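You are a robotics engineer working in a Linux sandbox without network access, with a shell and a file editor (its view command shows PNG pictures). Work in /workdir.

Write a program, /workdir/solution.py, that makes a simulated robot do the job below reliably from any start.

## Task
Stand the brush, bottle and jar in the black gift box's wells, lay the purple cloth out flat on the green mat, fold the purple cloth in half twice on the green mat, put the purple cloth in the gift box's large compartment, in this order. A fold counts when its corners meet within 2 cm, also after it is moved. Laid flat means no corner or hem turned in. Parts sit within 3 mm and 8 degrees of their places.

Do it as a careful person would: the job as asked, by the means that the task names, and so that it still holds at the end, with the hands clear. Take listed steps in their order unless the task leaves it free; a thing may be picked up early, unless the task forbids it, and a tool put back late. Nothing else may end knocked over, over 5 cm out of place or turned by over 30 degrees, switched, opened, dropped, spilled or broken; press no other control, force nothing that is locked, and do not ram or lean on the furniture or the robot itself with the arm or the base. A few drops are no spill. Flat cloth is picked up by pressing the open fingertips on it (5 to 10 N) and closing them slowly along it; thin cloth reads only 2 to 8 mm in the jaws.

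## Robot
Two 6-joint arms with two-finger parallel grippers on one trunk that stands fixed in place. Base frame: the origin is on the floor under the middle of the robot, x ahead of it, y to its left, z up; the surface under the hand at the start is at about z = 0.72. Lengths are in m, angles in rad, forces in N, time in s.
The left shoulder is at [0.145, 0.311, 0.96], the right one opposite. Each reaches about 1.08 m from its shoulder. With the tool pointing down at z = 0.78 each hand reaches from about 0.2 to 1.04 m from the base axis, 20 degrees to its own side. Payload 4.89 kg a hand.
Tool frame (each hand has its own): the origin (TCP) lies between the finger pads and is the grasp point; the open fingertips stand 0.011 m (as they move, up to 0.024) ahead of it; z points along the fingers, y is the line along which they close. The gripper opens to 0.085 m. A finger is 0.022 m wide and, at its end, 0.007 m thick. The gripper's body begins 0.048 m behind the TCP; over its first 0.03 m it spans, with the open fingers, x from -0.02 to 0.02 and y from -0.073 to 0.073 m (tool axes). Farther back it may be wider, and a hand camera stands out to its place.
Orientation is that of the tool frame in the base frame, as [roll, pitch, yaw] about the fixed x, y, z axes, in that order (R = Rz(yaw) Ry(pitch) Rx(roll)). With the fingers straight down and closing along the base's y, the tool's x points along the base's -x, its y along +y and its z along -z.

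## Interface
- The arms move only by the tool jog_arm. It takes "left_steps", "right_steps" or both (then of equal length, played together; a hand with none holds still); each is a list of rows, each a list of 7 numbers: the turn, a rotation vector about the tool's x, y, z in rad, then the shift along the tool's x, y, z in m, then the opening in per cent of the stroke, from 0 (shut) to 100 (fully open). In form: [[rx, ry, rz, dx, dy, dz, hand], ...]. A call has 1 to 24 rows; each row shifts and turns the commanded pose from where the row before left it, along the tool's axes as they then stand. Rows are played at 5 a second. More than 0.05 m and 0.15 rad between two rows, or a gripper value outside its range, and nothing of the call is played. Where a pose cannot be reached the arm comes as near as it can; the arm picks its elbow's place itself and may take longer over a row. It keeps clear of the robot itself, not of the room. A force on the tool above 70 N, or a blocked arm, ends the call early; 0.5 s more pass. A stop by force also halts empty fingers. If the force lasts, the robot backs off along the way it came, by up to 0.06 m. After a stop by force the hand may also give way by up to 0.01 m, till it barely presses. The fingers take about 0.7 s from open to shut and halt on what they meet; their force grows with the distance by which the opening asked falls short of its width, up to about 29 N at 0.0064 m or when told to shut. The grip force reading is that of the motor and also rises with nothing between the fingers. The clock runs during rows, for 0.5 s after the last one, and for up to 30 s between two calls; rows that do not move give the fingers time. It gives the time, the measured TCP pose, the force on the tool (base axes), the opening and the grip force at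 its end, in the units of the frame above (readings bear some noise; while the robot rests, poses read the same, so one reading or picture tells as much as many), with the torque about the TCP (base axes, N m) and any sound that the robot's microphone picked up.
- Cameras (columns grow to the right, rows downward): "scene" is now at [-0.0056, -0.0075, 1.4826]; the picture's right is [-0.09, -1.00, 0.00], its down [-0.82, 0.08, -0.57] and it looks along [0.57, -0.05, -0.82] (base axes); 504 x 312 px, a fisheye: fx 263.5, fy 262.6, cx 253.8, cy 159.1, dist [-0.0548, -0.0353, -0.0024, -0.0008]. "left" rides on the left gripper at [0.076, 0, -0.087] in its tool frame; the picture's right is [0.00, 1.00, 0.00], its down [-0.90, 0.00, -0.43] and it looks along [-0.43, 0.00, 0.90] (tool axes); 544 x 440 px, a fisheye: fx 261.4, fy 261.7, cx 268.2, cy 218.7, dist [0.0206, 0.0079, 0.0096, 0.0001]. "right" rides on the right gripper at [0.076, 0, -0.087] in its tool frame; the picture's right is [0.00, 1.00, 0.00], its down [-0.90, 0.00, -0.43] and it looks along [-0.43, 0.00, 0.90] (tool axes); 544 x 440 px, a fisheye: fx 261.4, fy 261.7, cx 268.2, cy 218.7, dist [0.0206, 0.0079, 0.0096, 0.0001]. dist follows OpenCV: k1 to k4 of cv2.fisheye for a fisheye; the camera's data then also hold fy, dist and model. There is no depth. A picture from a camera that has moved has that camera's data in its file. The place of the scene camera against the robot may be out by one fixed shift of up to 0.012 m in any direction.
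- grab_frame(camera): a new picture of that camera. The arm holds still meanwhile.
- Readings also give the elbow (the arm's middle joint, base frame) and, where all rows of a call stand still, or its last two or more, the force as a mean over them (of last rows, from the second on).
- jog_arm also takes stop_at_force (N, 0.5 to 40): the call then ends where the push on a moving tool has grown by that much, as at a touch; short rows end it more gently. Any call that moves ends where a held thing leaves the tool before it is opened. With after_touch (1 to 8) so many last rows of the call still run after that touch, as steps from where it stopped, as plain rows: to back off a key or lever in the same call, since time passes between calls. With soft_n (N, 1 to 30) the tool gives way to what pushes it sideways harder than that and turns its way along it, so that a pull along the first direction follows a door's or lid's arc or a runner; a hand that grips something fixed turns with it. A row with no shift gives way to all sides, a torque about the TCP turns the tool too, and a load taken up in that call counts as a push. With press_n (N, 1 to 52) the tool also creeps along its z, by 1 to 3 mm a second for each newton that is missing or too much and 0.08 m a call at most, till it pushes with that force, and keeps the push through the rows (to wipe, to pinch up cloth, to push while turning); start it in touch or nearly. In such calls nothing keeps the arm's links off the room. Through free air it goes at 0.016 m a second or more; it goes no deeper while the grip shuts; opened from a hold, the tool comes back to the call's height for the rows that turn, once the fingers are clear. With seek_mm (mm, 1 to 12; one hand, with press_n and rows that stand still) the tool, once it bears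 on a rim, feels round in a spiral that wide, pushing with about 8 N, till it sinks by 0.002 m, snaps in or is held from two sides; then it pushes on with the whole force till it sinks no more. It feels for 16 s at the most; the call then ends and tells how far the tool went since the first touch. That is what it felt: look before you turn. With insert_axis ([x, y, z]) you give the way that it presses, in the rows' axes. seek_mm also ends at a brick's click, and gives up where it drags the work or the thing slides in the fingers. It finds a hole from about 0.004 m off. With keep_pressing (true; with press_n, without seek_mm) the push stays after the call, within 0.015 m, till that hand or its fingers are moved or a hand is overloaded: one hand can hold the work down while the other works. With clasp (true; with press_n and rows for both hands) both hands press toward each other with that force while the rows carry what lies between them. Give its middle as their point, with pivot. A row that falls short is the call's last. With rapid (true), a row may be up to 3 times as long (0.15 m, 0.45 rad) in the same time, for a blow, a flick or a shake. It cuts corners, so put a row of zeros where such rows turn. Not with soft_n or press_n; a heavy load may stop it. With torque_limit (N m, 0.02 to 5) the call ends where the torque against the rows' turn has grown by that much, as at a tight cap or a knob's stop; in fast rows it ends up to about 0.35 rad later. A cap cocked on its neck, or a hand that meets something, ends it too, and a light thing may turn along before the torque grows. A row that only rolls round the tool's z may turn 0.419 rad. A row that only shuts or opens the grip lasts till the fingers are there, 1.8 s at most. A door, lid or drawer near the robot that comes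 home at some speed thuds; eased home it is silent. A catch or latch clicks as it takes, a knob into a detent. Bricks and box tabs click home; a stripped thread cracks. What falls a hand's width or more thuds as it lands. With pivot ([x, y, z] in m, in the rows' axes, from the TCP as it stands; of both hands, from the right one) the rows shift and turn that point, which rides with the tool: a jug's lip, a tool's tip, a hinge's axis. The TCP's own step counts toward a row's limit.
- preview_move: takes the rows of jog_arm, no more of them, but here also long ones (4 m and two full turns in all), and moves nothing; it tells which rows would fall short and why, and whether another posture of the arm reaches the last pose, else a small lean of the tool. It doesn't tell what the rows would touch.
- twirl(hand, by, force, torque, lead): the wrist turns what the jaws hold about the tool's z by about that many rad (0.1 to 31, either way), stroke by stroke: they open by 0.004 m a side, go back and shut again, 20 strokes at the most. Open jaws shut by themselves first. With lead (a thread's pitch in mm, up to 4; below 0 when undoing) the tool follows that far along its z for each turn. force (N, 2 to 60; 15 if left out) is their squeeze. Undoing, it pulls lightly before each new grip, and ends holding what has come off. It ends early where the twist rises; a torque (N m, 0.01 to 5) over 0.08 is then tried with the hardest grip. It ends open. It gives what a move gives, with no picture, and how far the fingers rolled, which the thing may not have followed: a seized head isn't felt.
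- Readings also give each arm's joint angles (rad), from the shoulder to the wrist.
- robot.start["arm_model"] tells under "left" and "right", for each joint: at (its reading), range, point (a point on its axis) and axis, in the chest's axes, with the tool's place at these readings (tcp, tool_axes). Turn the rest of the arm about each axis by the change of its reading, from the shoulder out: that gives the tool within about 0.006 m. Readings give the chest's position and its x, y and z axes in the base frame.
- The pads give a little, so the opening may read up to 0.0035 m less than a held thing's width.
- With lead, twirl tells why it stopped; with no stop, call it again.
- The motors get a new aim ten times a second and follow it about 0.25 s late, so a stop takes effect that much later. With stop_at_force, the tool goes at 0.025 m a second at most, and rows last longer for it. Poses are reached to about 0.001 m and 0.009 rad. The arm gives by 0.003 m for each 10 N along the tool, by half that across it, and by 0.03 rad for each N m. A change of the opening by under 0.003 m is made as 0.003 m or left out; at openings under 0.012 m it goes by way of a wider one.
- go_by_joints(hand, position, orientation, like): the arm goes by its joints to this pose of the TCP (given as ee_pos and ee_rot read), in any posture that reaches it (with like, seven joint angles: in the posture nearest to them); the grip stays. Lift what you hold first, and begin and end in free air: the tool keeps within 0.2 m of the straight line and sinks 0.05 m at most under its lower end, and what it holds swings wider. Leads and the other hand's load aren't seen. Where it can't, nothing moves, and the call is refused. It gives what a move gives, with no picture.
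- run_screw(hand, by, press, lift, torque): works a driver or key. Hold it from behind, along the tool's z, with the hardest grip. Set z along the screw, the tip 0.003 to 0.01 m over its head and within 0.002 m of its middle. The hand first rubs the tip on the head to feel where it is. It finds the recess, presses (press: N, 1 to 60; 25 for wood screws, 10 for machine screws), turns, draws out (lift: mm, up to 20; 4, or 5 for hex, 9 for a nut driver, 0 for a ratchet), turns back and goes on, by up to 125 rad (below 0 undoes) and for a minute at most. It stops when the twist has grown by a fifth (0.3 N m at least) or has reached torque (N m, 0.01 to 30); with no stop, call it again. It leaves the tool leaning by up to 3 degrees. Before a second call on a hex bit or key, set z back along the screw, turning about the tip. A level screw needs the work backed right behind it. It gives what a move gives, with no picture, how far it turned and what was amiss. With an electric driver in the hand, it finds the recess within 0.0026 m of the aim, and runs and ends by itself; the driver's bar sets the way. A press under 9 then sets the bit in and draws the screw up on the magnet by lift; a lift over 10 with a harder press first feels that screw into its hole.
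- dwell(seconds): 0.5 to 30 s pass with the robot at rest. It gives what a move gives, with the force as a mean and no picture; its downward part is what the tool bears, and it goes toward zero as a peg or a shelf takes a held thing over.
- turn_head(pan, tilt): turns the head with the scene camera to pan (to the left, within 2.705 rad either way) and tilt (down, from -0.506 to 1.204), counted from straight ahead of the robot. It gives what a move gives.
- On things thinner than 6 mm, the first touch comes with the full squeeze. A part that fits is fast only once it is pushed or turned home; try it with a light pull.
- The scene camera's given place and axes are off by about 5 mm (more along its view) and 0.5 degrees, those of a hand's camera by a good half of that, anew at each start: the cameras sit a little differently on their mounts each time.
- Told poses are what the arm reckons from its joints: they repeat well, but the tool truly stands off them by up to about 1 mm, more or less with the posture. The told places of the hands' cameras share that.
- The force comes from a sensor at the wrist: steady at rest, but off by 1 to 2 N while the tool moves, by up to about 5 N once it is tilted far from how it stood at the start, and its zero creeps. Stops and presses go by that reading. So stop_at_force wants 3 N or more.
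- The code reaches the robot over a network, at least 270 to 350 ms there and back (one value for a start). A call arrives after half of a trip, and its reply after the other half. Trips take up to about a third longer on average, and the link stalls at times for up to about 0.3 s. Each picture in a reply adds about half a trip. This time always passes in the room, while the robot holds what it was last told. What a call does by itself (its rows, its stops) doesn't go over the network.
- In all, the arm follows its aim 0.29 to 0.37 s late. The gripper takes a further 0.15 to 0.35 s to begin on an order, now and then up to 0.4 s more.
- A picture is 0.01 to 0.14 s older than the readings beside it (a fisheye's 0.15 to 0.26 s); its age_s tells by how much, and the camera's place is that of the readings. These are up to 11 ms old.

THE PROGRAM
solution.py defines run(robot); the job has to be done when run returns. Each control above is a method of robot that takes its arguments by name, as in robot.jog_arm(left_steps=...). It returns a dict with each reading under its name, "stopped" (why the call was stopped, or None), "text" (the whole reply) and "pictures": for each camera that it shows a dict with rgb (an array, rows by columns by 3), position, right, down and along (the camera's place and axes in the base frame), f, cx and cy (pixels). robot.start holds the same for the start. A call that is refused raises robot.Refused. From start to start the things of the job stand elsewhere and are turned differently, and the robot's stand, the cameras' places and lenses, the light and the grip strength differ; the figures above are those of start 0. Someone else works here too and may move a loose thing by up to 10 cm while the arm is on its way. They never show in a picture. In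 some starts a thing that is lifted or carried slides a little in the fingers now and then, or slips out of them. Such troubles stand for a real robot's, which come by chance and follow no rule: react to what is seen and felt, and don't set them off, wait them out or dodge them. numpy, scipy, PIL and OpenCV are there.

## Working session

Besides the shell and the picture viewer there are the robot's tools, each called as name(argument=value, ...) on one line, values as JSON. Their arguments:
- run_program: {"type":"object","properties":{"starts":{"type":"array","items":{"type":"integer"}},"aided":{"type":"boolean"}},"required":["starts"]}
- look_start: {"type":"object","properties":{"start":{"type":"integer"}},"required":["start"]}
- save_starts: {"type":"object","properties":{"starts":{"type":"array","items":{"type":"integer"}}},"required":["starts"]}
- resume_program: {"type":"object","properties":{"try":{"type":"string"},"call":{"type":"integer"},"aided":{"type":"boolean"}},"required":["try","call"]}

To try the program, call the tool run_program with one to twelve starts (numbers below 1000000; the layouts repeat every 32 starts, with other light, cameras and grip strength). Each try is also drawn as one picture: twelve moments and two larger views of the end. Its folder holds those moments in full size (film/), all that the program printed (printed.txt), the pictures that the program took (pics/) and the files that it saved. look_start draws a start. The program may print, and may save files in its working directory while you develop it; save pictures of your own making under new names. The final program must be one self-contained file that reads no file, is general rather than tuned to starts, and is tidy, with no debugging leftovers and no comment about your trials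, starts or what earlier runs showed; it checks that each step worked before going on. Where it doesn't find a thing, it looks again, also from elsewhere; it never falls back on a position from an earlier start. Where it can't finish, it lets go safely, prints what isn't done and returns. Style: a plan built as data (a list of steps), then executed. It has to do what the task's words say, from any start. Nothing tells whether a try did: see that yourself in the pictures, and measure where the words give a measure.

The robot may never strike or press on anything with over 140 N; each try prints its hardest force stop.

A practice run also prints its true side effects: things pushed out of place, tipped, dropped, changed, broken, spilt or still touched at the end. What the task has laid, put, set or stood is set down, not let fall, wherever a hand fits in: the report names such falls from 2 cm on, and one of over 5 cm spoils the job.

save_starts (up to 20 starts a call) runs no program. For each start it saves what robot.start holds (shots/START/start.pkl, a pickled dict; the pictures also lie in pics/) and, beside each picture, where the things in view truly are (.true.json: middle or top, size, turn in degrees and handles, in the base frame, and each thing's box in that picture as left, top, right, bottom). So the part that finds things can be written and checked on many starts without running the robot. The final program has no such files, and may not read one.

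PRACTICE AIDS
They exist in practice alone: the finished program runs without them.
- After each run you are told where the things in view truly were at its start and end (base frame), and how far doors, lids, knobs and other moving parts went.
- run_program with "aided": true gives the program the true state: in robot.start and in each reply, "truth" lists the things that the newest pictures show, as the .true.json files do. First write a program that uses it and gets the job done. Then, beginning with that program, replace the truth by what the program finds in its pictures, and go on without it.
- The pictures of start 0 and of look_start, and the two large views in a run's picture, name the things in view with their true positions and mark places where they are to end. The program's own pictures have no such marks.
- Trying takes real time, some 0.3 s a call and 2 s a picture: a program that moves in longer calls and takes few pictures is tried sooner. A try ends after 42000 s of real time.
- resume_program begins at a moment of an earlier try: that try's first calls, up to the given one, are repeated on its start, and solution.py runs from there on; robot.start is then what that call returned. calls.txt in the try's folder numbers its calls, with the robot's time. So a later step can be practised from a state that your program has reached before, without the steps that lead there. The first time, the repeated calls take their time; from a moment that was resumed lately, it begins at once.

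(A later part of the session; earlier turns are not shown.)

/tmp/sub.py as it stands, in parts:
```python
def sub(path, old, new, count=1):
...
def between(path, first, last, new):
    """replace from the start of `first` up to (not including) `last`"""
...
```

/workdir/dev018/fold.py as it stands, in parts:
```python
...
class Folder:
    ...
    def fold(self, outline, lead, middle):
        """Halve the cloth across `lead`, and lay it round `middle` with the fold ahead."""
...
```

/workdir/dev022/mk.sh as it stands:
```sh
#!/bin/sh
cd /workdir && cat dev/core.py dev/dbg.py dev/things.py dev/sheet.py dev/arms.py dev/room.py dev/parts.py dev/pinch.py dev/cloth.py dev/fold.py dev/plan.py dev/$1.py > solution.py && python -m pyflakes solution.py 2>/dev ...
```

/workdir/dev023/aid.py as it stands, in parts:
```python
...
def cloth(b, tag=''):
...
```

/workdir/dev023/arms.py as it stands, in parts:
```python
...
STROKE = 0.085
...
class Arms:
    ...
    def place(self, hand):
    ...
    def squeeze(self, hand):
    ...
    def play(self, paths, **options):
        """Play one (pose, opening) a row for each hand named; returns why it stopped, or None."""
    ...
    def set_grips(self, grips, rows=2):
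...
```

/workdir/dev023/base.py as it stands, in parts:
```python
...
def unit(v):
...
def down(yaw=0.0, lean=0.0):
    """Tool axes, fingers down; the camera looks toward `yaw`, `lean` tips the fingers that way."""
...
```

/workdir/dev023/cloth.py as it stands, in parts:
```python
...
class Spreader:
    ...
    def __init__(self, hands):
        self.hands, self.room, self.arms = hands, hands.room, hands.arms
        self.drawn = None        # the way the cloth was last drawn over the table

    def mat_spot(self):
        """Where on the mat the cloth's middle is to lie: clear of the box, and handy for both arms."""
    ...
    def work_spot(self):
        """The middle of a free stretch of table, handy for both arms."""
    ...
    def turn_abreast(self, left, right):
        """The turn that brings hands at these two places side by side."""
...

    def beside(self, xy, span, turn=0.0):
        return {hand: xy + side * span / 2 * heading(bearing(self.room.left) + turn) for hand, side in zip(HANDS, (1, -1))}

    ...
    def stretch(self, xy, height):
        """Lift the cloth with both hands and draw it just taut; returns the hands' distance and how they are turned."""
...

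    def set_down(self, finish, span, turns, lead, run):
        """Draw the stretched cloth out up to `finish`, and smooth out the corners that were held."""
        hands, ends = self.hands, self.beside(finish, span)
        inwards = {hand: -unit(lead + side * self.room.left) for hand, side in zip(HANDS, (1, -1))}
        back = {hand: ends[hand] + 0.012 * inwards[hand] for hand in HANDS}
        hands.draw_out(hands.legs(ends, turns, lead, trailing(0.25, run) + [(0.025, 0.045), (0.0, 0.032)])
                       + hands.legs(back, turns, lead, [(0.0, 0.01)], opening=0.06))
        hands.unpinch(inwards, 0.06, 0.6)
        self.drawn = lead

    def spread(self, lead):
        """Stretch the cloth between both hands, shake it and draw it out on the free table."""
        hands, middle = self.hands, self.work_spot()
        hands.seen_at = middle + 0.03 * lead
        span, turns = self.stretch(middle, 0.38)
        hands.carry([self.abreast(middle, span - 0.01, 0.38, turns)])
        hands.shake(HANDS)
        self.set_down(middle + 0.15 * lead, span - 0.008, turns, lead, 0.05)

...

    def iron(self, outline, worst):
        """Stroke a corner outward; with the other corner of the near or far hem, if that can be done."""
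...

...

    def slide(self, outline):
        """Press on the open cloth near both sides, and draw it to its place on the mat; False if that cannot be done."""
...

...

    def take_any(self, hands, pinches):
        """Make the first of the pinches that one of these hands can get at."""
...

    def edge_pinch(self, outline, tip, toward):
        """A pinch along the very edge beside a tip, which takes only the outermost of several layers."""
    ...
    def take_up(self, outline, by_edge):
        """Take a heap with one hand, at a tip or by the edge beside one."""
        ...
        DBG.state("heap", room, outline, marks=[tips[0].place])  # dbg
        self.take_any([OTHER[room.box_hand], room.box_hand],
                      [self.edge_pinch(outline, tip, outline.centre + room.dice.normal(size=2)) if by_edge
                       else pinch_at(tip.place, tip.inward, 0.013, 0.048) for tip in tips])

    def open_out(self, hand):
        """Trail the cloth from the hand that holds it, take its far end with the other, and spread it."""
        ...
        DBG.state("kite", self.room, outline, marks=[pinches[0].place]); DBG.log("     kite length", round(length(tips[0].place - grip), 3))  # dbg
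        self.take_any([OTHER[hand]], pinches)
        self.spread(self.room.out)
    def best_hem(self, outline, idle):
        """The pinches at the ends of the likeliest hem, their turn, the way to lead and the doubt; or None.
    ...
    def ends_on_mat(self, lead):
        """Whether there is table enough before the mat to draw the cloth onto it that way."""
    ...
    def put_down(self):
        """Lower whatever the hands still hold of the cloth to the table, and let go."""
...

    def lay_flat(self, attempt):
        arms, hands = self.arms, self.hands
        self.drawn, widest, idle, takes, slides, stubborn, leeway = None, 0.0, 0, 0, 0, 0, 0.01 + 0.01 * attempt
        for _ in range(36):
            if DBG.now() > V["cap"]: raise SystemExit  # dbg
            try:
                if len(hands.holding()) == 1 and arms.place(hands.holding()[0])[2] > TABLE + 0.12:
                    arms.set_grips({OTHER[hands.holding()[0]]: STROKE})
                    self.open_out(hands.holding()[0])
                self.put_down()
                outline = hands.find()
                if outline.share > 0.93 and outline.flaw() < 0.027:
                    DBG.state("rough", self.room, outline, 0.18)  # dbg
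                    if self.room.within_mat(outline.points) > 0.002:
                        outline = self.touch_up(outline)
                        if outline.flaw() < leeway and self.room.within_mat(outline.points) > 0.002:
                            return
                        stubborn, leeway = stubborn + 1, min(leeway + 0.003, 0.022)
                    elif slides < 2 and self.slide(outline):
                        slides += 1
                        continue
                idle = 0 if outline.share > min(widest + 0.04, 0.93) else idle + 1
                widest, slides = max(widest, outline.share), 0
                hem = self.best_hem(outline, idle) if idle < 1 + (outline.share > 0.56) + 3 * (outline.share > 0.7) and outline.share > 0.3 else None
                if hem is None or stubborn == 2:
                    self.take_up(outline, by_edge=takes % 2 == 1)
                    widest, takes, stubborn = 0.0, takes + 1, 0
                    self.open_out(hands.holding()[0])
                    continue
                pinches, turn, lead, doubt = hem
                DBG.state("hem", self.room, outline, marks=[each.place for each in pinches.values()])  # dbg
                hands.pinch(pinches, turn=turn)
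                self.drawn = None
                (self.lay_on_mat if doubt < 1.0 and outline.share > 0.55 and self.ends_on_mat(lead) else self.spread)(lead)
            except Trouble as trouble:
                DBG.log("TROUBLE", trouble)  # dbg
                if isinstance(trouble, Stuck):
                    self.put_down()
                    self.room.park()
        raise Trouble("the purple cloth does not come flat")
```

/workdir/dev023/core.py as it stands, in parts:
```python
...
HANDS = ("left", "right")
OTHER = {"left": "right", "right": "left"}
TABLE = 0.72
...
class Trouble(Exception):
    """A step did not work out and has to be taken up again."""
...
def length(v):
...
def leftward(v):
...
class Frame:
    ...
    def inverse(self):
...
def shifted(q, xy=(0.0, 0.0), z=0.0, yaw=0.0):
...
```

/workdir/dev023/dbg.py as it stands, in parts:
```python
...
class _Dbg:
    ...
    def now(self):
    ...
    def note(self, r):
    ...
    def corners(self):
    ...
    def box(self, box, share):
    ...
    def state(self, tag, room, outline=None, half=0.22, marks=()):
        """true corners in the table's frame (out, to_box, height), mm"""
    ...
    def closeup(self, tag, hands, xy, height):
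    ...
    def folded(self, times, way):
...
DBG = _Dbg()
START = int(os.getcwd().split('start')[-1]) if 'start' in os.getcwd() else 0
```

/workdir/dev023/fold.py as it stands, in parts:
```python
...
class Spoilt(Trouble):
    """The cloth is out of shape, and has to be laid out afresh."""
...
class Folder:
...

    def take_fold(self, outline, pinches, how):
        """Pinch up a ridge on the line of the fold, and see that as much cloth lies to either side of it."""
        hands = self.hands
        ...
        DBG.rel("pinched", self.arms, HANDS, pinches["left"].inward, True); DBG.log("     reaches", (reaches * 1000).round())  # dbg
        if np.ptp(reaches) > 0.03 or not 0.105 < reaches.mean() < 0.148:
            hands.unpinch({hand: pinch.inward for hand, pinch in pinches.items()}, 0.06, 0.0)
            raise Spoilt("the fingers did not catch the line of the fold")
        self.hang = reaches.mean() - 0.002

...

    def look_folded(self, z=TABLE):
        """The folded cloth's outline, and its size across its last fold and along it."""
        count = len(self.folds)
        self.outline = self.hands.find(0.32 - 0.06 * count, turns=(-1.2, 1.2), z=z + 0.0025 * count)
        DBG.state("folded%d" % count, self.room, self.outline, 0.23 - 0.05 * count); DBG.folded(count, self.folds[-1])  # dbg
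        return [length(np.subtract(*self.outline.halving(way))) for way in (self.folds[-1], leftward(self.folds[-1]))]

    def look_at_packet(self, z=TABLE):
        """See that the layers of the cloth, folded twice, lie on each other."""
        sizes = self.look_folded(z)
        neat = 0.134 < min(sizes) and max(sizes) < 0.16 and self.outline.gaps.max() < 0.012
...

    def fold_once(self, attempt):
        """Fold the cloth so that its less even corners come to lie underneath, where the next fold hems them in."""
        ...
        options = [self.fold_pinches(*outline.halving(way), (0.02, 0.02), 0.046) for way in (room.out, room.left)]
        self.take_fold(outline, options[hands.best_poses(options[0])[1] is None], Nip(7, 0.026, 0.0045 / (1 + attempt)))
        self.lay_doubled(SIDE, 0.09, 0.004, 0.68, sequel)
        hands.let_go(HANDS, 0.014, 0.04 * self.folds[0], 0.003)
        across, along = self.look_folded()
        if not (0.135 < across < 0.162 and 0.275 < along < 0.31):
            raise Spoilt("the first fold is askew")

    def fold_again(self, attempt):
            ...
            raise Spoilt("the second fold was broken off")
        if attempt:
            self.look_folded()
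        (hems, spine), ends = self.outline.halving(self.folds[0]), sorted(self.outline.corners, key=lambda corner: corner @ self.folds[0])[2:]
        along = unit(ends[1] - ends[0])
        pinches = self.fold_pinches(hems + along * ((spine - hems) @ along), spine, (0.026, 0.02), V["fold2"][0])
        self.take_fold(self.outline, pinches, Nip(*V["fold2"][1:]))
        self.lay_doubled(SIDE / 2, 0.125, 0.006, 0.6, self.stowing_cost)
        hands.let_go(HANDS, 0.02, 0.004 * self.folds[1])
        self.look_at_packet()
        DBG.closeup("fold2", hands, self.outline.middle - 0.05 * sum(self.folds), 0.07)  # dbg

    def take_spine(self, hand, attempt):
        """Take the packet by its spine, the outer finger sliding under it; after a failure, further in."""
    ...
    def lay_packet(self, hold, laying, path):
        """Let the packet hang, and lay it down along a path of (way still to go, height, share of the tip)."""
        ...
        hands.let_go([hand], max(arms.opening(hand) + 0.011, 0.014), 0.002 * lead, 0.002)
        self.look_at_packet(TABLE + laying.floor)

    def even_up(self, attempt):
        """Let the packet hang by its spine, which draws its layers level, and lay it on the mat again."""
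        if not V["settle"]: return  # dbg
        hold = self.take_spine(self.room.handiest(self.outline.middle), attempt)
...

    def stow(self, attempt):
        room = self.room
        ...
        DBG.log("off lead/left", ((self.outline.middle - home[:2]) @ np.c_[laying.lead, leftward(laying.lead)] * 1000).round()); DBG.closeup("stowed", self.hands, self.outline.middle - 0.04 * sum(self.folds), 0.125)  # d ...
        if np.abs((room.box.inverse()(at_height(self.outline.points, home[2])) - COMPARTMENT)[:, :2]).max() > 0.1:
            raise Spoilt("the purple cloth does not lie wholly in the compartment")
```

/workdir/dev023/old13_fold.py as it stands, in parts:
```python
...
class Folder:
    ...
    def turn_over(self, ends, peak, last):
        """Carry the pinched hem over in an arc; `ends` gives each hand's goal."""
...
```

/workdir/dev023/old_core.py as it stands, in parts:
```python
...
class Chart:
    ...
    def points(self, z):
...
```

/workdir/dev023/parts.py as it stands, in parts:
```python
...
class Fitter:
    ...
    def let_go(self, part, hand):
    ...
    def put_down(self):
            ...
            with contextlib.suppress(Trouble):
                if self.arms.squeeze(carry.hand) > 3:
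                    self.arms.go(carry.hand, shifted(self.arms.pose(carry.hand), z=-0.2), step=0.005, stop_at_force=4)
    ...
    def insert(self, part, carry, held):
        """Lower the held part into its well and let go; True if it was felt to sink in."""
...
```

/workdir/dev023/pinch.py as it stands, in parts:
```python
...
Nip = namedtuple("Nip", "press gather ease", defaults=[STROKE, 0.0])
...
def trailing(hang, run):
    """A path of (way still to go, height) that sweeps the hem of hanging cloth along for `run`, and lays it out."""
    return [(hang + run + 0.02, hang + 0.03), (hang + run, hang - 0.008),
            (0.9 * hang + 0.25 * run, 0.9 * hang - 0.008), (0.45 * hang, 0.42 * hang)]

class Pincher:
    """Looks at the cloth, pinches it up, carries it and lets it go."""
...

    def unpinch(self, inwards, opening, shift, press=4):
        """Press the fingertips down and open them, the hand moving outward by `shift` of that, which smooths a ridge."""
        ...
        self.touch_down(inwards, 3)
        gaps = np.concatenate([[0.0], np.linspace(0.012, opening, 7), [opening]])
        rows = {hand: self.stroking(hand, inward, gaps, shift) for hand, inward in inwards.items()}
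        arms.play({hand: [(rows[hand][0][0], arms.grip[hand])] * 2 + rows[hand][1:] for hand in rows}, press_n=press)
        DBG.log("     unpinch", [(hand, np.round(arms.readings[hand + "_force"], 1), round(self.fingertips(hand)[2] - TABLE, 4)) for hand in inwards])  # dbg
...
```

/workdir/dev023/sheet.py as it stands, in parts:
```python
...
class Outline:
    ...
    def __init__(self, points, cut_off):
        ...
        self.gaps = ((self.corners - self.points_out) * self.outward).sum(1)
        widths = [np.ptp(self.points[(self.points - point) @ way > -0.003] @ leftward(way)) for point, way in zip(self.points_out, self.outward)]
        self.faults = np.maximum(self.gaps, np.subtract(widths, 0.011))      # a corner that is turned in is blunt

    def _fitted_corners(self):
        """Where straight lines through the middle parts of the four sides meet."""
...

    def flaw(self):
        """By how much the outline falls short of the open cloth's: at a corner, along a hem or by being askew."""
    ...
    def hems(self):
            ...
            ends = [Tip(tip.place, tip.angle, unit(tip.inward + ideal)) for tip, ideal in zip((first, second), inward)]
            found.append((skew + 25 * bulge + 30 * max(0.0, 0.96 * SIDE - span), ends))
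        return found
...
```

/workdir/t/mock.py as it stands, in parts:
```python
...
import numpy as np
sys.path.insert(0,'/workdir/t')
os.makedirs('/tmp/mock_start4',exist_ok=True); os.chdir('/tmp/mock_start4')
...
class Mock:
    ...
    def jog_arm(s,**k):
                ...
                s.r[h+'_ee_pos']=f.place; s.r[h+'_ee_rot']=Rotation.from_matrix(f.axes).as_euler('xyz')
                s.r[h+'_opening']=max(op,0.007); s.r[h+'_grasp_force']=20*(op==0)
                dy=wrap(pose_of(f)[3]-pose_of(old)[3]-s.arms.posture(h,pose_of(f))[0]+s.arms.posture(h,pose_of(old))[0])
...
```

```bash
cd /workdir; cat > t/ed24.py <<'E'
import sys; sys.path.insert(0,'/workdir/t')
from sub import *
S,P,C,F,T='dev/sheet.py','dev/pinch.py','dev/cloth.py','dev/fold.py','dev/parts.py'
between(S,"        widths = [np.ptp(","    def _fitted_corners",'''        self.blunt = np.array([self.bluntness(point, way) for point, way in zip(self.points_out, self.outward)])
        self.faults = np.maximum(self.gaps, self.blunt)

    def bluntness(self, tip, outward):
        """How much wider than a true corner the outline is at a tip, as where the corner is turned in."""
        near = self.points[np.linalg.norm(self.points - tip, axis=1) < 0.06]
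        reach = near @ outward
        return np.ptp(near[reach > reach.max() - 0.003] @ leftward(outward)) - 0.011

''')
between(S,"    def flaw(self):","    def beside(",'''    def warp(self):
        """By how much the outline, but for its corners, falls short of the open cloth's: along a hem or by being askew."""
        diagonals = np.linalg.norm(self.corners[:2] - self.corners[2:], axis=1)
        return max(SIDE + 0.005 - self.sides.min(), np.ptp(diagonals) / 2 - 0.008)

    def flaw(self):
        return max(self.faults.max(), self.warp())

    def squarish(self):
        return self.share > 0.9 and self.warp() < 0.025

''')
sub(S,'''            found.append((skew + 25 * bulge + 30 * max(0.0, 0.96 * SIDE - span), ends))''',
'''            blunt = sum(np.clip(self.bluntness(end.place, -ideal) - 0.004, 0, 0.02) for end, ideal in zip(ends, inward)) * (self.share > 0.7)
            found.append((skew + 25 * bulge + 30 * max(0.0, 0.96 * SIDE - span) + 60 * blunt, ends))''')

between(P,"    return [(hang + run + 0.02, hang + 0.03), (hang + run, hang - 0.008),","class Pincher",
'''    return [(hang + run + 0.02, hang + 0.028), (hang + run, hang + 0.004), (0.8 * hang + 0.15 * run, 0.8 * hang), (0.45 * hang, 0.42 * hang)]


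''')
sub(P,"def unpinch(self, inwards, opening, shift, press=4):","def unpinch(self, inwards, opening, shift, rows=7, rest=1):")
sub(P,"gaps = np.concatenate([[0.0], np.linspace(0.012, opening, 7), [opening]])\n        rows = {","gaps = np.concatenate([[0.0], np.linspace(0.012, opening, rows), [opening] * rest])\n        strokes = {")
sub(P,"arms.play({hand: [(rows[hand][0][0], arms.grip[hand])] * 2 + rows[hand][1:] for hand in rows}, press_n=press)","arms.play({hand: [(stroke[0][0], arms.grip[hand])] * 2 + stroke[1:] for hand, stroke in strokes.items()}, press_n=4)")

sub(C,'''        self.drawn = None        # the way the cloth was last drawn over the table
''','''        self.drawn = None        # the way the cloth was last drawn over the table
        self.treated = []        # what has been done to it since
''')
between(C,"    def set_down(","    def spread(",'''    def set_down(self, finish, span, turns, lead, run):
        """Draw the stretched cloth out up to `finish`, and smooth out the corners that were held, unless they are bunched."""
        hands, ends = self.hands, self.beside(finish, span)
        inwards = {hand: -unit(lead + side * self.room.left) for hand, side in zip(HANDS, (1, -1))}
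        bunched = [hand for hand in HANDS if self.arms.opening(hand) > 0.0033]
        last = {hand: hands.reaching(hand, ends[hand] + 0.012 * inwards[hand], 0.016 if hand in bunched else 0.01, turns[hand], 0.06) for hand in HANDS}
        hands.draw_out(hands.legs(ends, turns, lead, trailing(0.25, run) + [(0.025, 0.045), (0.0, 0.032)]) + [last])
        DBG.log("     bunched", bunched, [self.arms.opening(hand) for hand in HANDS])  # dbg
        if bunched:
            hands.let_go(bunched)
        if hands.holding():
            hands.unpinch({hand: inwards[hand] for hand in hands.holding()}, 0.06, 0.6)
        self.drawn, self.treated = lead, []

''')
sub(C,"self.set_down(middle + 0.15 * lead, span - 0.008, turns, lead, 0.05)","self.set_down(middle + 0.15 * lead, span - 0.008, turns, lead, 0.08)")
between(C,"    def iron(","    def slide(",'''    def turn_over(self, outline, corner):
        """Lay the cloth on its other face, so that a corner tucked under it comes to lie on top; that corner trails."""
        room, hands, middle = self.room, self.hands, self.work_spot()
        lead = room.out * np.sign(outline.outward[corner] @ room.out)
        (back, front), (right, left) = outline.halving(lead), outline.halving(room.left)
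        DBG.log("     turn over", corner, lead)  # dbg
        hands.pinch({hand: Pinch(side + 0.045 * unit(outline.middle - side) + (back - front) / 4, unit(front - back), 0.046)
                     for hand, side in zip(HANDS, (left, right))}, outline, self.turn_abreast(left, right), Nip(7, 0.026, 0.003))
        hands.seen_at = middle
        span, turns = self.stretch(middle - 0.1 * lead, 0.27)
        hands.draw_out(hands.legs(self.beside(middle + 0.11 * lead, span - 0.006), turns, lead, trailing(0.22, 0.08) + [(0.025, 0.04), (0.0, 0.016)]))
        hands.let_go(HANDS, ahead=0.02 * lead)
        self.drawn, self.treated = lead, []
        for _ in range(2):
            outline = hands.find()
            DBG.state("over", room, outline, 0.2)  # dbg
            faults = outline.blunt * (outline.outward @ lead < 0)
            if faults.max() > 0.008:
                self.iron(outline, faults.argmax())

    def hands_for(self, outline, corner):
        return HANDS[::1 if outline.outward[corner] @ self.room.left > 0 else -1]

    def first_possible(self, hands, pinches):
        """The first of the pinches that one of these hands can get at, with that hand."""
        shares = [{hand: pinch} for hand in hands for pinch in pinches]
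        return next((share for share in shares if self.hands.best_poses(share)[1]), shares[0])

    def iron(self, outline, corner):
        """Hold the cloth down with one finger, and stroke a corner outward with the other."""
        hands, inward = self.hands, -outline.outward[corner]
        opening = np.clip(2 * outline.gaps[corner] + 0.016, 0.059, 0.081)
        share = self.first_possible(self.hands_for(outline, corner), [pinch_at(outline.corners[corner], inward, 0.004, opening)._replace(tip=V["iron"])])
        poses = hands.best_poses(share)[1]
        DBG.log("     iron 1", corner, round(opening, 3), poses is not None)  # dbg
        if poses:
            hands.approach({hand: shifted(q, inward * opening / 2, 0.006) for hand, q in poses.items()}, dict.fromkeys(poses, 0.012))
            hands.unpinch(dict.fromkeys(poses, inward), opening, 0.5, 11, 11)

    def crimp(self, outline, corner):
        """Pinch up a corner that curls upward and smooth it out again, which bends it down."""
        hands, pinch = self.hands, pinch_at(outline.points_out[corner], -outline.outward[corner], 0.013, 0.044)
        DBG.log("     crimp", corner)  # dbg
        hands.pinch(self.first_possible(self.hands_for(outline, corner), [pinch]))
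        hands.unpinch(dict.fromkeys(hands.holding(), pinch.inward), 0.06, 0.6)

    def in_place(self, outline):
        return self.room.within_mat(outline.points) > 0.002

    def touch_up(self, outline, leeway):
        """Iron the corners that are turned in on top; once all else is well, crimp those that curl upward.

        Returns the outline then, and the corners that are blunt and lie low: those are tucked under.
        """
        while outline.squarish():
            DBG.state("rough", self.room, outline, 0.18)  # dbg
            nearly_done = outline.warp() < leeway and self.in_place(outline)
            if not nearly_done and outline.faults.max() < 0.01:
                break
            heights = self.hands.corner_heights(outline)
            tucked = (outline.blunt > 0.012) & (heights < 0.0055)
            needs = [(need, remedy, corner) for remedy, amounts in ((self.iron, outline.faults * ~tucked / 0.01),
                                                                    (self.crimp, heights * (nearly_done and not tucked.any()) / 0.008))
                     for corner, need in sorted(enumerate(amounts), key=lambda each: -each[1])]
            for need, remedy, corner in needs:
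                job = (remedy, *np.sign([outline.outward[corner] @ way for way in (self.room.out, self.room.left)]))
                if self.treated.count(job) < 2 and need > 1 + 0.5 * self.treated.count(job):
                    break
            else:
                return outline, list(np.flatnonzero(tucked))
            self.treated.append(job)
            remedy(outline, corner)
            outline = self.hands.find()
        return outline, []

''')
between(C,"    def take_any(","    def edge_pinch(","")
sub(C,'''        self.take_any([OTHER[room.box_hand], room.box_hand],
                      [self.edge_pinch(outline, tip, outline.centre + room.dice.normal(size=2)) if by_edge
                       else pinch_at(tip.place, tip.inward, 0.013, 0.048) for tip in tips])''',
'''        pinches = [self.edge_pinch(outline, tip, outline.centre + room.dice.normal(size=2)) if by_edge
                   else pinch_at(tip.place, tip.inward, 0.013, 0.048) for tip in tips]
        self.hands.pinch(self.first_possible([OTHER[room.box_hand], room.box_hand], pinches))''')
sub(C,"self.take_any([OTHER[hand]], pinches)","hands.pinch(self.first_possible([OTHER[hand]], pinches))")
between(C,"    def lay_flat(",None,'''    def lay_flat(self, attempt):
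        """Look at the cloth and do what its outline calls for, till it lies flat on the mat."""
        arms, hands = self.arms, self.hands
        self.drawn, self.treated = None, []
        widest, idle, takes, relays, tucks, leeway = 0.0, 0, 0, 0, 0, 0.01 + 0.008 * attempt
        for _ in range(26):
            if DBG.now() > V["cap"]: raise SystemExit  # dbg
            try:
                if len(hands.holding()) == 1 and arms.place(hands.holding()[0])[2] > TABLE + 0.12:
                    arms.set_grips({OTHER[hands.holding()[0]]: STROKE})
                    self.open_out(hands.holding()[0])
                self.put_down()
                outline, tucked = self.touch_up(hands.find(), leeway)
                if outline.squarish():
                    if (attempt or not tucked) and outline.warp() < leeway and outline.faults.max() < 0.022:
                        if self.in_place(outline):
                            return
                        self.treated.append(self.slide)
                        if self.treated.count(self.slide) < 3 and self.slide(outline):
                            continue
                    relays, tucks, leeway = relays + 1, tucks + 1 if tucked else 0, min(leeway + 0.002, 0.022)
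                    if tucks == 2:
                        widest, tucks = 0.0, 0
                        self.turn_over(outline, tucked[0])
                        continue
                idle = 0 if outline.share > min(widest + 0.04, 0.9) else idle + 1
                widest = max(widest, outline.share)
                promising = outline.share > 0.3 and idle < 1 + (outline.share > 0.56) + 3 * (outline.share > 0.7)
                hem = self.best_hem(outline, idle + relays // 3) if promising else None
                if hem is None:
                    self.take_up(outline, by_edge=takes % 2 == 1)
                    widest, takes = 0.0, takes + 1
                    self.open_out(hands.holding()[0])
                    continue
                pinches, turn, lead, doubt = hem
                DBG.state("hem", self.room, outline, marks=[each.place for each in pinches.values()])  # dbg
                hands.pinch(pinches, turn=turn)
                self.drawn = None
                (self.lay_on_mat if doubt < 1.0 and outline.share > 0.55 and self.ends_on_mat(lead) else self.spread)(lead)
            except Trouble as trouble:
                DBG.log("TROUBLE", trouble)  # dbg
                if isinstance(trouble, Stuck):
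                    self.put_down()
                    self.room.park()
        raise Trouble("the purple cloth does not come flat")
''')

sub(F,"def take_fold(self, outline, pinches, how):","def take_fold(self, outline, pinches, how, thickness, slack):")
sub(F,'''"""Pinch up a ridge on the line of the fold, and see that as much cloth lies to either side of it."""''',
      '''"""Pinch up a ridge on the line of the fold; see that it is thick enough, and that as much cloth lies to either side of it."""''')
sub(F,'''        if np.ptp(reaches) > 0.03 or not 0.105 < reaches.mean() < 0.148:
            hands.unpinch({hand: pinch.inward for hand, pinch in pinches.items()}, 0.06, 0.0)
            raise Spoilt("the fingers did not catch the line of the fold")
''','''        askew, thin = np.ptp(reaches) > slack or not 0.105 < reaches.mean() < 0.148, min(map(self.arms.opening, HANDS)) < thickness
        if askew or thin:
            hands.unpinch({hand: pinch.inward for hand, pinch in pinches.items()}, 0.06, 0.0)
            raise Trouble("the fingers caught only the upper layer") if thin else Spoilt("the fingers did not catch the line of the fold")
''')
sub(F,"Nip(7, 0.026, 0.0045 / (1 + attempt)))","Nip(7, 0.026, 0.0045 / (1 + attempt)), 0.0, 0.014)")
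sub(F,'''        if attempt:
            self.look_folded()
        (hems''','''        if attempt:
            self.look_at_half()
        opening, how = (0.054, Nip(12, 0.032, 0.005)) if attempt else (0.046, Nip(12, 0.026, 0.0065))
        if not attempt: opening, how = V["fold2"][0], Nip(*V["fold2"][1:])  # dbg
        (hems''')
sub(F,'''(0.026, 0.02), V["fold2"][0])
        self.take_fold(self.outline, pinches, Nip(*V["fold2"][1:]))''','''(0.026, 0.02), opening)
        self.take_fold(self.outline, pinches, how, 0.003 if attempt < 2 else 0.0, 0.03)''')
sub(F,'''        across, along = self.look_folded()
        if not (0.135 < across < 0.162 and 0.275 < along < 0.31):
            raise Spoilt("the first fold is askew")
''','''        self.look_at_half()
''')
sub(F,'''    def look_at_packet(''','''    def look_at_half(self):
        """See that the halves of the cloth, folded once, lie on each other."""
        across, along = self.look_folded()
        if not (0.135 < across < 0.162 and 0.275 < along < 0.31):
            raise Spoilt("the first fold is askew")

    def look_at_packet(''')
sub(T,"                if self.arms.squeeze(carry.hand) > 3:","                if self.arms.opening(carry.hand) > 0.008 and self.arms.squeeze(carry.hand) > 3:")
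E
python t/ed24.py
cat > dev/e19.py <<'E'

ORDER = [96, 97, 99, 100, 103, 106, 108, 112, 114, 115, 121, 127]
K = ORDER.index(START) if START in ORDER else 0


def variant(k):
    nip = [(0.048, 12, 0.024, 0.006), (0.044, 12, 0.028, 0.0069)][k % 2]
    return {"budget": 800, "cap": 1e9, "lenient": True, "settle": True, "fold2": nip, "iron": [-0.012, -0.012, -0.006][k % 3]}


V = variant(K)


def run(robot):
    DBG.log(V)
    try:
        room = Workplace(robot)
        DBG.arms = room.arms; DBG.note(robot.start)
        DBG.log("undone", carry_out(make_plan(room), room))
        room.park()
    except (Trouble, SystemExit) as t:
        DBG.log('END', t)
    except Exception:
        DBG.log(traceback.format_exc()); print('crash')
    DBG.log('real', time.time() - DBG.t0)
E
sed -i 's/        mark(.iron.); F.fold_once(0)/        mark("iron"); S.turn_over(o,n%4); mark("over"); H.seen_at=S.mat_spot(); F.fold_once(0)/' t/mock.py
sed -i "s/s.r\[h+'_opening'\]=max(op,0.007)/s.r[h+'_opening']=max(op,0.0031)/" t/mock.py
sh dev/mk.sh e19; (python t/mock.py 0 3 4 7 10 & python t/mock.py 12 19 25 31 16; wait) 2>&1 | cut -c1-330
```

```text
12 ok 0 t 433 flat 0.276 0.00 | iron 0.251 0.01 | over 0.062 0.00 | f1 0.020 0.68 | f2 0.041 0.62 | even 0.239 0.60 | stow 0.236 0.60 short 0 work [0.5  0.07] mat [0.44 0.01] [0.48 0.  ] 8
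19 there is no room to pinch the purple cloth['<module>', 'turn_over', 'pinch'] 0 t 208 flat 0.101 0.62 | iron 0.251 0.02 short 0 work [ 0.57 -0.44] mat [ 0.81 -0.36] [ 0.76 -0.36] 3
25 ok 0 t 457 flat 0.076 0.00 | iron 0.171 0.01 | over 0.062 0.00 | f1 0.024 0.68 | f2 0.042 0.62 | even 0.300 0.60 | stow 0.311 0.60 short 0 work [ 0.5  -0.01] mat [ 0.44 -0.19] [ 0.48 -0.15] 7
31 ok 0 t 442 flat 0.287 0.00 | iron 0.254 0.01 | over 0.032 0.00 | f1 0.046 0.68 | f2 0.042 0.62 | even 0.312 0.60 | stow 0.107 0.78 short 0.0 work [0.56 0.09] mat [0.59 0.04] [0.58 0.08] 8
16 there is no room to pinch the purple cloth['<module>', 'turn_over', 'pinch'] 0 t 223 flat 0.098 0.48 | iron 0.221 0.68 short 0.001 work [ 0.56 -0.43] mat [ 0.76 -0.41] [ 0.72 -0.37] 3
0 ok 0 t 464 flat 0.077 0.09 | iron 0.313 0.16 | over 0.032 0.16 | f1 0.008 0.68 | f2 0.041 0.62 | even 0.398 0.60 | stow 0.200 0.60 short 0 work [ 0.54 -0.28] mat [ 0.76 -0.26] [ 0.72 -0.22] 10
3 ok 0 t 473 flat 0.080 0.22 | iron 0.275 0.32 | over 0.047 0.38 | f1 0.012 0.68 | f2 0.042 0.62 | even 0.416 0.60 | stow 0.268 0.60 short 0 work [ 0.55 -0.35] mat [ 0.76 -0.31] [ 0.72 -0.28] 9
4 ok 0 t 439 flat 0.276 0.00 | iron 0.251 0.01 | over 0.062 0.00 | f1 0.021 0.68 | f2 0.041 0.62 | even 0.239 0.60 | stow 0.236 0.60 short 0.0 work [0.5  0.07] mat [0.44 0.01] [0.48 0.  ] 8
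7 ok 0 t 439 flat 0.256 0.00 | iron 0.266 0.01 | over 0.062 0.00 | f1 0.021 0.68 | f2 0.042 0.62 | even 0.239 0.60 | stow 0.236 0.60 short 0.0 work [0.5  0.05] mat [0.44 0.01] [0.48 0.  ] 8
10 ok 0 t 465 flat 0.076 0.00 | iron 0.342 0.04 | over 0.062 0.00 | f1 0.010 0.68 | f2 0.041 0.62 | even 0.360 0.60 | stow 0.232 0.60 short 0 work [ 0.52 -0.23] mat [ 0.76 -0.21] [ 0.72 -0.17] 10
```

```bash
cd /workdir; cat > t/ed24b.py <<'E'
import sys; sys.path.insert(0,'/workdir/t')
from sub import *
S,P,C,F,T='dev/sheet.py','dev/pinch.py','dev/cloth.py','dev/fold.py','dev/parts.py'
between(C,"    def turn_over(","        hands.pinch({hand: Pinch(side",'''    def turn_over(self, outline):
        """Lay the cloth on its other face, so that a corner tucked under it comes to lie on top."""
        room, hands, middle, lead = self.room, self.hands, self.work_spot(), self.room.out
        (back, front), (right, left) = outline.halving(lead), outline.halving(room.left)
        DBG.log("     turn over")  # dbg
''')
sub(C,"self.turn_over(outline, tucked[0])","self.turn_over(outline)")
sub(C,"Returns the outline then, and the corners that are blunt and lie low: those are tucked under.","Returns the outline then, and whether a corner is tucked under: such a one is blunt and lies low.")
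sub(C,"return outline, list(np.flatnonzero(tucked))","return outline, tucked.any()")
sub(C,"        return outline, []\n","        return outline, False\n")
between(F,"    def look_at_packet(","    def fold_once(",'''    def untidiness(self):
        """How far the layers of the cloth, folded twice, are seen to be out of line."""
        return max(self.outline.gaps.max(), *np.abs(self.sizes() - 0.1445))

    def expect_tidy(self, within):
        DBG.log("     untidy", round(self.untidiness(), 4), within)  # dbg
        if V["lenient"] and self.untidiness() < 0.03: return  # dbg
        if self.untidiness() > within:
            raise Spoilt("the corners of the purple cloth do not meet")

''')
between(F,"    def look_folded(","    def look_at_half(",'''    def look_folded(self, z=TABLE):
        count = len(self.folds)
        self.outline = self.hands.find(0.32 - 0.06 * count, turns=(-1.2, 1.2), z=z + 0.0025 * count)
        DBG.state("folded%d" % count, self.room, self.outline, 0.23 - 0.05 * count); DBG.folded(count, self.folds[-1])  # dbg

    def sizes(self):
        """The folded cloth's size across its last fold and along it."""
        return np.array([length(np.subtract(*self.outline.halving(way))) for way in (self.folds[-1], leftward(self.folds[-1]))])

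''')
sub(F,"        across, along = self.look_folded()\n","        self.look_folded()\n        across, along = self.sizes()\n")
sub(F,'''        hands.let_go(HANDS, 0.02, 0.004 * self.folds[1])
        self.look_at_packet()
''','''        hands.let_go(HANDS, 0.02, 0.004 * self.folds[1])
        self.look_folded()
        self.expect_tidy(0.025)
''')
sub(F,'''        if attempt:
            self.look_at_packet()
''','''        if attempt:
            self.look_folded()
            self.expect_tidy(0.025)
''')
sub(F,"        self.look_at_packet(TABLE + laying.floor)\n","        self.look_folded(TABLE + laying.floor)\n")
between(F,"        if not V[\"settle\"]","    def stow(",'''        for _ in range(2):
            hold = self.take_spine(self.room.handiest(self.outline.middle), attempt)
            laying, hang = self.laying(hold, self.outline.middle, 0.0, self.folds[1], SIDE / 4, 0.6), hold.hang
            self.lay_packet(hold, laying, [(hang + 0.145, hang + 0.04, 0.0), (hang + 0.145, hang + 0.025, 0.0), (hang + 0.125, hang, 0.0),
                                           (hang + 0.07, hang - 0.009, 0.2), (hang + 0.006, hang - 0.02, 0.5), (0.65 * hang, 0.55 * hang, 0.9),
                                           (0.043, 0.03, 1.0)])
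            DBG.closeup("settled", self.hands, self.outline.middle - 0.05 * sum(self.folds), 0.07)  # dbg
            self.expect_tidy(0.025)
            if self.untidiness() < 0.009:
                break
        self.expect_tidy(0.0135)
        if not self.room.within_mat(self.outline.points) > 0:
            raise Spoilt("the folded cloth does not lie on the mat")

''')
sub(F,'''        if np.abs((room.box.inverse()''','''        self.expect_tidy(0.0135)
        if np.abs((room.box.inverse()''')
E
python t/ed24b.py; sed -i 's/S.turn_over(o,n%4)/S.turn_over(o)/' t/mock.py
sh dev/mk.sh e19; (python t/mock.py 0 19 4 7 & FULL=1 python t/mock.py 16 25 31; wait) 2>&1 | cut -c1-330; cat dev/room.py | sed -n 1,140p
```

```text
16 ok 0 t 704 flat -0.001 0.66 | iron 0.221 0.68 | over 0.024 0.28 | f1 0.008 0.79 | f2 0.045 0.77 | even 0.435 0.60 | stow 0.316 0.60 short 0.017 work [ 0.56 -0.43] mat [ 0.76 -0.41] [ 0.72 -0.37] 18
25 ok 0 t 663 flat 0.024 0.11 | iron 0.171 0.01 | over 0.062 0.00 | f1 0.024 0.68 | f2 0.042 0.62 | even 0.300 0.60 | stow 0.311 0.60 short 0 work [ 0.5  -0.01] mat [ 0.44 -0.19] [ 0.48 -0.15] 12
31 ok 0 t 653 flat 0.033 0.60 | iron 0.250 0.01 | over 0.032 0.00 | f1 0.046 0.68 | f2 0.042 0.62 | even 0.312 0.60 | stow 0.107 0.78 short 0.0 work [0.56 0.09] mat [0.59 0.04] [0.58 0.08] 11
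0 ok 0 t 464 flat 0.077 0.09 | iron 0.313 0.16 | over 0.032 0.00 | f1 0.008 0.68 | f2 0.041 0.62 | even 0.398 0.60 | stow 0.200 0.60 short 0 work [ 0.54 -0.28] mat [ 0.76 -0.26] [ 0.72 -0.22] 10
19 ok 0 t 461 flat 0.101 0.62 | iron 0.251 0.02 | over 0.023 0.33 | f1 0.009 0.92 | f2 0.047 0.87 | even 0.437 0.60 | stow 0.370 0.60 short 0.0 work [ 0.57 -0.44] mat [ 0.81 -0.36] [ 0.76 -0.36] 21
4 ok 0 t 439 flat 0.276 0.00 | iron 0.251 0.01 | over 0.062 0.00 | f1 0.021 0.68 | f2 0.041 0.62 | even 0.239 0.60 | stow 0.236 0.60 short 0.0 work [0.5  0.07] mat [0.44 0.01] [0.48 0.  ] 8
7 ok 0 t 439 flat 0.256 0.00 | iron 0.266 0.01 | over 0.062 0.00 | f1 0.021 0.68 | f2 0.042 0.62 | even 0.239 0.60 | stow 0.236 0.60 short 0.0 work [0.5  0.05] mat [0.44 0.01] [0.48 0.  ] 8

# ---------------------------------------------------------------- the workplace

def free_from(obstacles, middle, way, half):
    """How far the obstacles keep from an oblong round `middle`, with its first side along `way`."""
    return (np.abs((obstacles[:, :2] - middle) @ np.transpose([way, leftward(way)])) - half).max(1).min()


class Workplace:
    """What is known of the table, and the ways of looking at it."""

    HIGH = TABLE + 0.38      # over everything on and beside the table
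    LOW = TABLE + 0.14       # over everything on the box's board
    HANDY = 0.55             # how far ahead of the robot both hands work best
    TABLE_END = 0.745        # from the mat's middle, past the box; tall furniture stands beyond

    def __init__(self, robot):
        self.arms = Arms(robot)
        self.mat = self.box = self.board = self.box_hand = None
        self.parts, self.filled = {}, set()
        self.dice = np.random.default_rng(0)

    @property
    def middle(self):
        """How far out from the mat's middle both hands work best."""
        return self.HANDY - self.mat @ self.out

    def spot(self, out, along):
        """The place so far out from the mat's middle, and so far along toward the box."""
        return self.mat + out * self.out + along * self.to_box

    def parking(self, hand):
        """Where a hand waits: high up before its shoulder, and well aside of the mat."""
        aside = self.arms.shoulder[hand][1]
        if self.box_hand:
            aside = max(aside, self.spot(self.middle, 0.5 if hand == self.box_hand else -0.45)[1], key=lambda y: y * aside)
        return pose((0.5, aside), self.HIGH + 0.08)

    def route(self, hand, q, aside):
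        """A way to q over everything on the table; it rises and sinks so far `aside`, toward the arm's own side."""
        arms, now = self.arms, self.arms.pose(hand)
        z = max(q[2], self.HIGH if length(now[:2] - q[:2]) > 0.33 or now[2] > self.HIGH else self.LOW)
        if not aside:
            return [arms.drawn_in(hand, arms.raised(hand, z)), arms.drawn_in(hand, shifted(q, z=z - q[2])), q]
        side = np.array([0.0, np.copysign(aside, arms.shoulder[hand][1])])
        ends = [shifted(each, z=max(self.LOW - each[2], 0.0)) for each in (now, q)]
        first, last = (shifted(each, side * (each[2] < self.HIGH)) for each in ends)
        over = [arms.drawn_in(hand, shifted(each, z=max(z - each[2], 0.0))) for each in (first, last)]
        return [ends[0], first, *over, last, ends[1], q]

    def best_routes(self, *choices):
        """The routes, to one of these choices of {hand: pose}, that keep the arms well apart with the least detour."""
        options = []
        for aside, poses in itertools.product((0.0, 0.12, 0.22), choices):
            routes = {hand: self.route(hand, q, aside) for hand, q in poses.items()}
            options.append((min(self.arms.least_gap(routes), 0.025) - 0.04 * aside, routes))
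            if options[-1][0] > 0.02:
                break
        return max(options, key=lambda each: each[0])[1]

    def bring(self, poses, grip=None, staying=()):
        """Take hands to their poses, clear of each other; park any other that is not `staying`."""
        arms, parked = self.arms, {hand: self.parking(hand) for hand in HANDS if hand not in staying}
        parkers = {hand: q for hand, q in parked.items() if hand not in poses and length(arms.pose(hand) - q) > 0.03}
        if parkers and poses and arms.least_gap({hand: self.route(hand, q, 0.0) for hand, q in {**poses, **parkers}.items()}) < 0.03:
            arms.move(self.best_routes(parkers, parked), rest=2)
            parkers = {}
        if poses or parkers:
            arms.move(self.best_routes({**poses, **parkers}), None if grip is None else dict.fromkeys(poses, grip), rest=2)

    def park(self):
        """Take both hands out of the way; one after the other where they hinder each other."""
        arms = self.arms
        try:
            return self.bring({})
        except Stuck:
            pass
        for aside in (0.22, 0.0, 0.12):
            for hand in sorted(HANDS, key=lambda hand: arms.place(hand)[0]):
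                with contextlib.suppress(Trouble):
                    arms.move({hand: self.route(hand, self.parking(hand), aside)})

    def crowding(self, hand, q):
        """How deep the arm would come into the room beside the table, or into the other arm's, with the hand at q."""
        points = self.arms.links(hand, q)
        beyond = (points[:, :2] - self.mat) @ self.to_box - self.TABLE_END + 0.08
        return max(0.0, np.minimum(beyond, self.HIGH - points[:, 2]).max(), 0.38 - length(q[:2] - self.arms.shoulder[OTHER[hand]][:2]))

    def handiest(self, xy):
        """The hand that works at xy with the least strain."""
        def strain(hand):
            q = pose(xy, TABLE + 0.05)
            return self.arms.stretch(hand, q) + 1.5 * self.crowding(hand, self.arms.within_reach(hand, q))
        return min(HANDS, key=strain)

    def views_of(self, hand, xy, z, turns):
        """Pictures with the hand above xy and its wrist turned several ways."""
        arms = self.arms
        ahead = arms.azimuth(hand, xy)
        turns = sorted(turns, reverse=bool(arms.pose(hand)[3] > ahead))
        views = []
        for turn in turns:
            self.bring({hand: pose(xy, z, ahead + turn)}, arms.grip[hand] if arms.squeeze(hand) > 3 else STROKE)
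            views.append(arms.look(hand))
        return views

    def head_views(self, pans=(0.45, -0.45, 0.0), tilt=0.92):
        self.park()
        views = []
        for pan in pans:
            self.arms.call("turn_head", pan=pan, tilt=tilt)
            views.append(self.arms.look("scene"))
        return views

    def survey(self, attempt):
        """Find the mat, the box and its board with the head's camera."""
        views = self.head_views(np.array([0.45, -0.45, 0.0]) * (1 + 0.5 * attempt), 0.92 + 0.15 * (-1) ** attempt * attempt)
        corners = mat_corners(views)
        if corners is None:
            raise Trouble("the green mat is not in sight")
        self.mat = corners.mean(0)
        score, self.box = max((box_roughly(view, self.mat, 0.6) for view in views), key=lambda found: found[0])
        if score < 0.5:
            raise Trouble("the gift box is not in sight")
        self.board = board_edge(views, self.box.place)
        ways = [unit(side) for side in corners - np.roll(corners, 1, 0)]
        self.to_box = max(ways, key=lambda way: way @ (self.box.place[:2] - self.mat))
        self.out = max(leftward(self.to_box), -leftward(self.to_box), key=lambda way: way[0])
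        self.left = leftward(self.out)
        self.box_hand = "left" if self.to_box @ self.left > 0 else "right"
        DBG.log("mat", self.mat, "out", self.out, "box", score, self.box.place)  # dbg

    def calibrate(self, attempt):
        """Measure how each hand's camera sits on its mount, and its colour cast, from views of the mat; then the mat."""
        arms, corrected = self.arms, []
        for hand in HANDS:
            offset = self.mat - arms.shoulder[hand][:2]
            centre = self.mat - unit(offset) * np.clip(length(offset) - 0.65, -0.06, 0.12)
            arms.mount[hand], arms.tinge[hand], views = np.zeros(6), (0.0, 0.0), []
            for turn, aside, height in ((-2.0, 0.07, 0.28), (0.0, -0.07, 0.28), (2.0, 0.07, 0.28), (2.2, -0.05, 0.14),
```

```bash
cd /workdir; cp -r dev dev024
```

```text
(no output)
```

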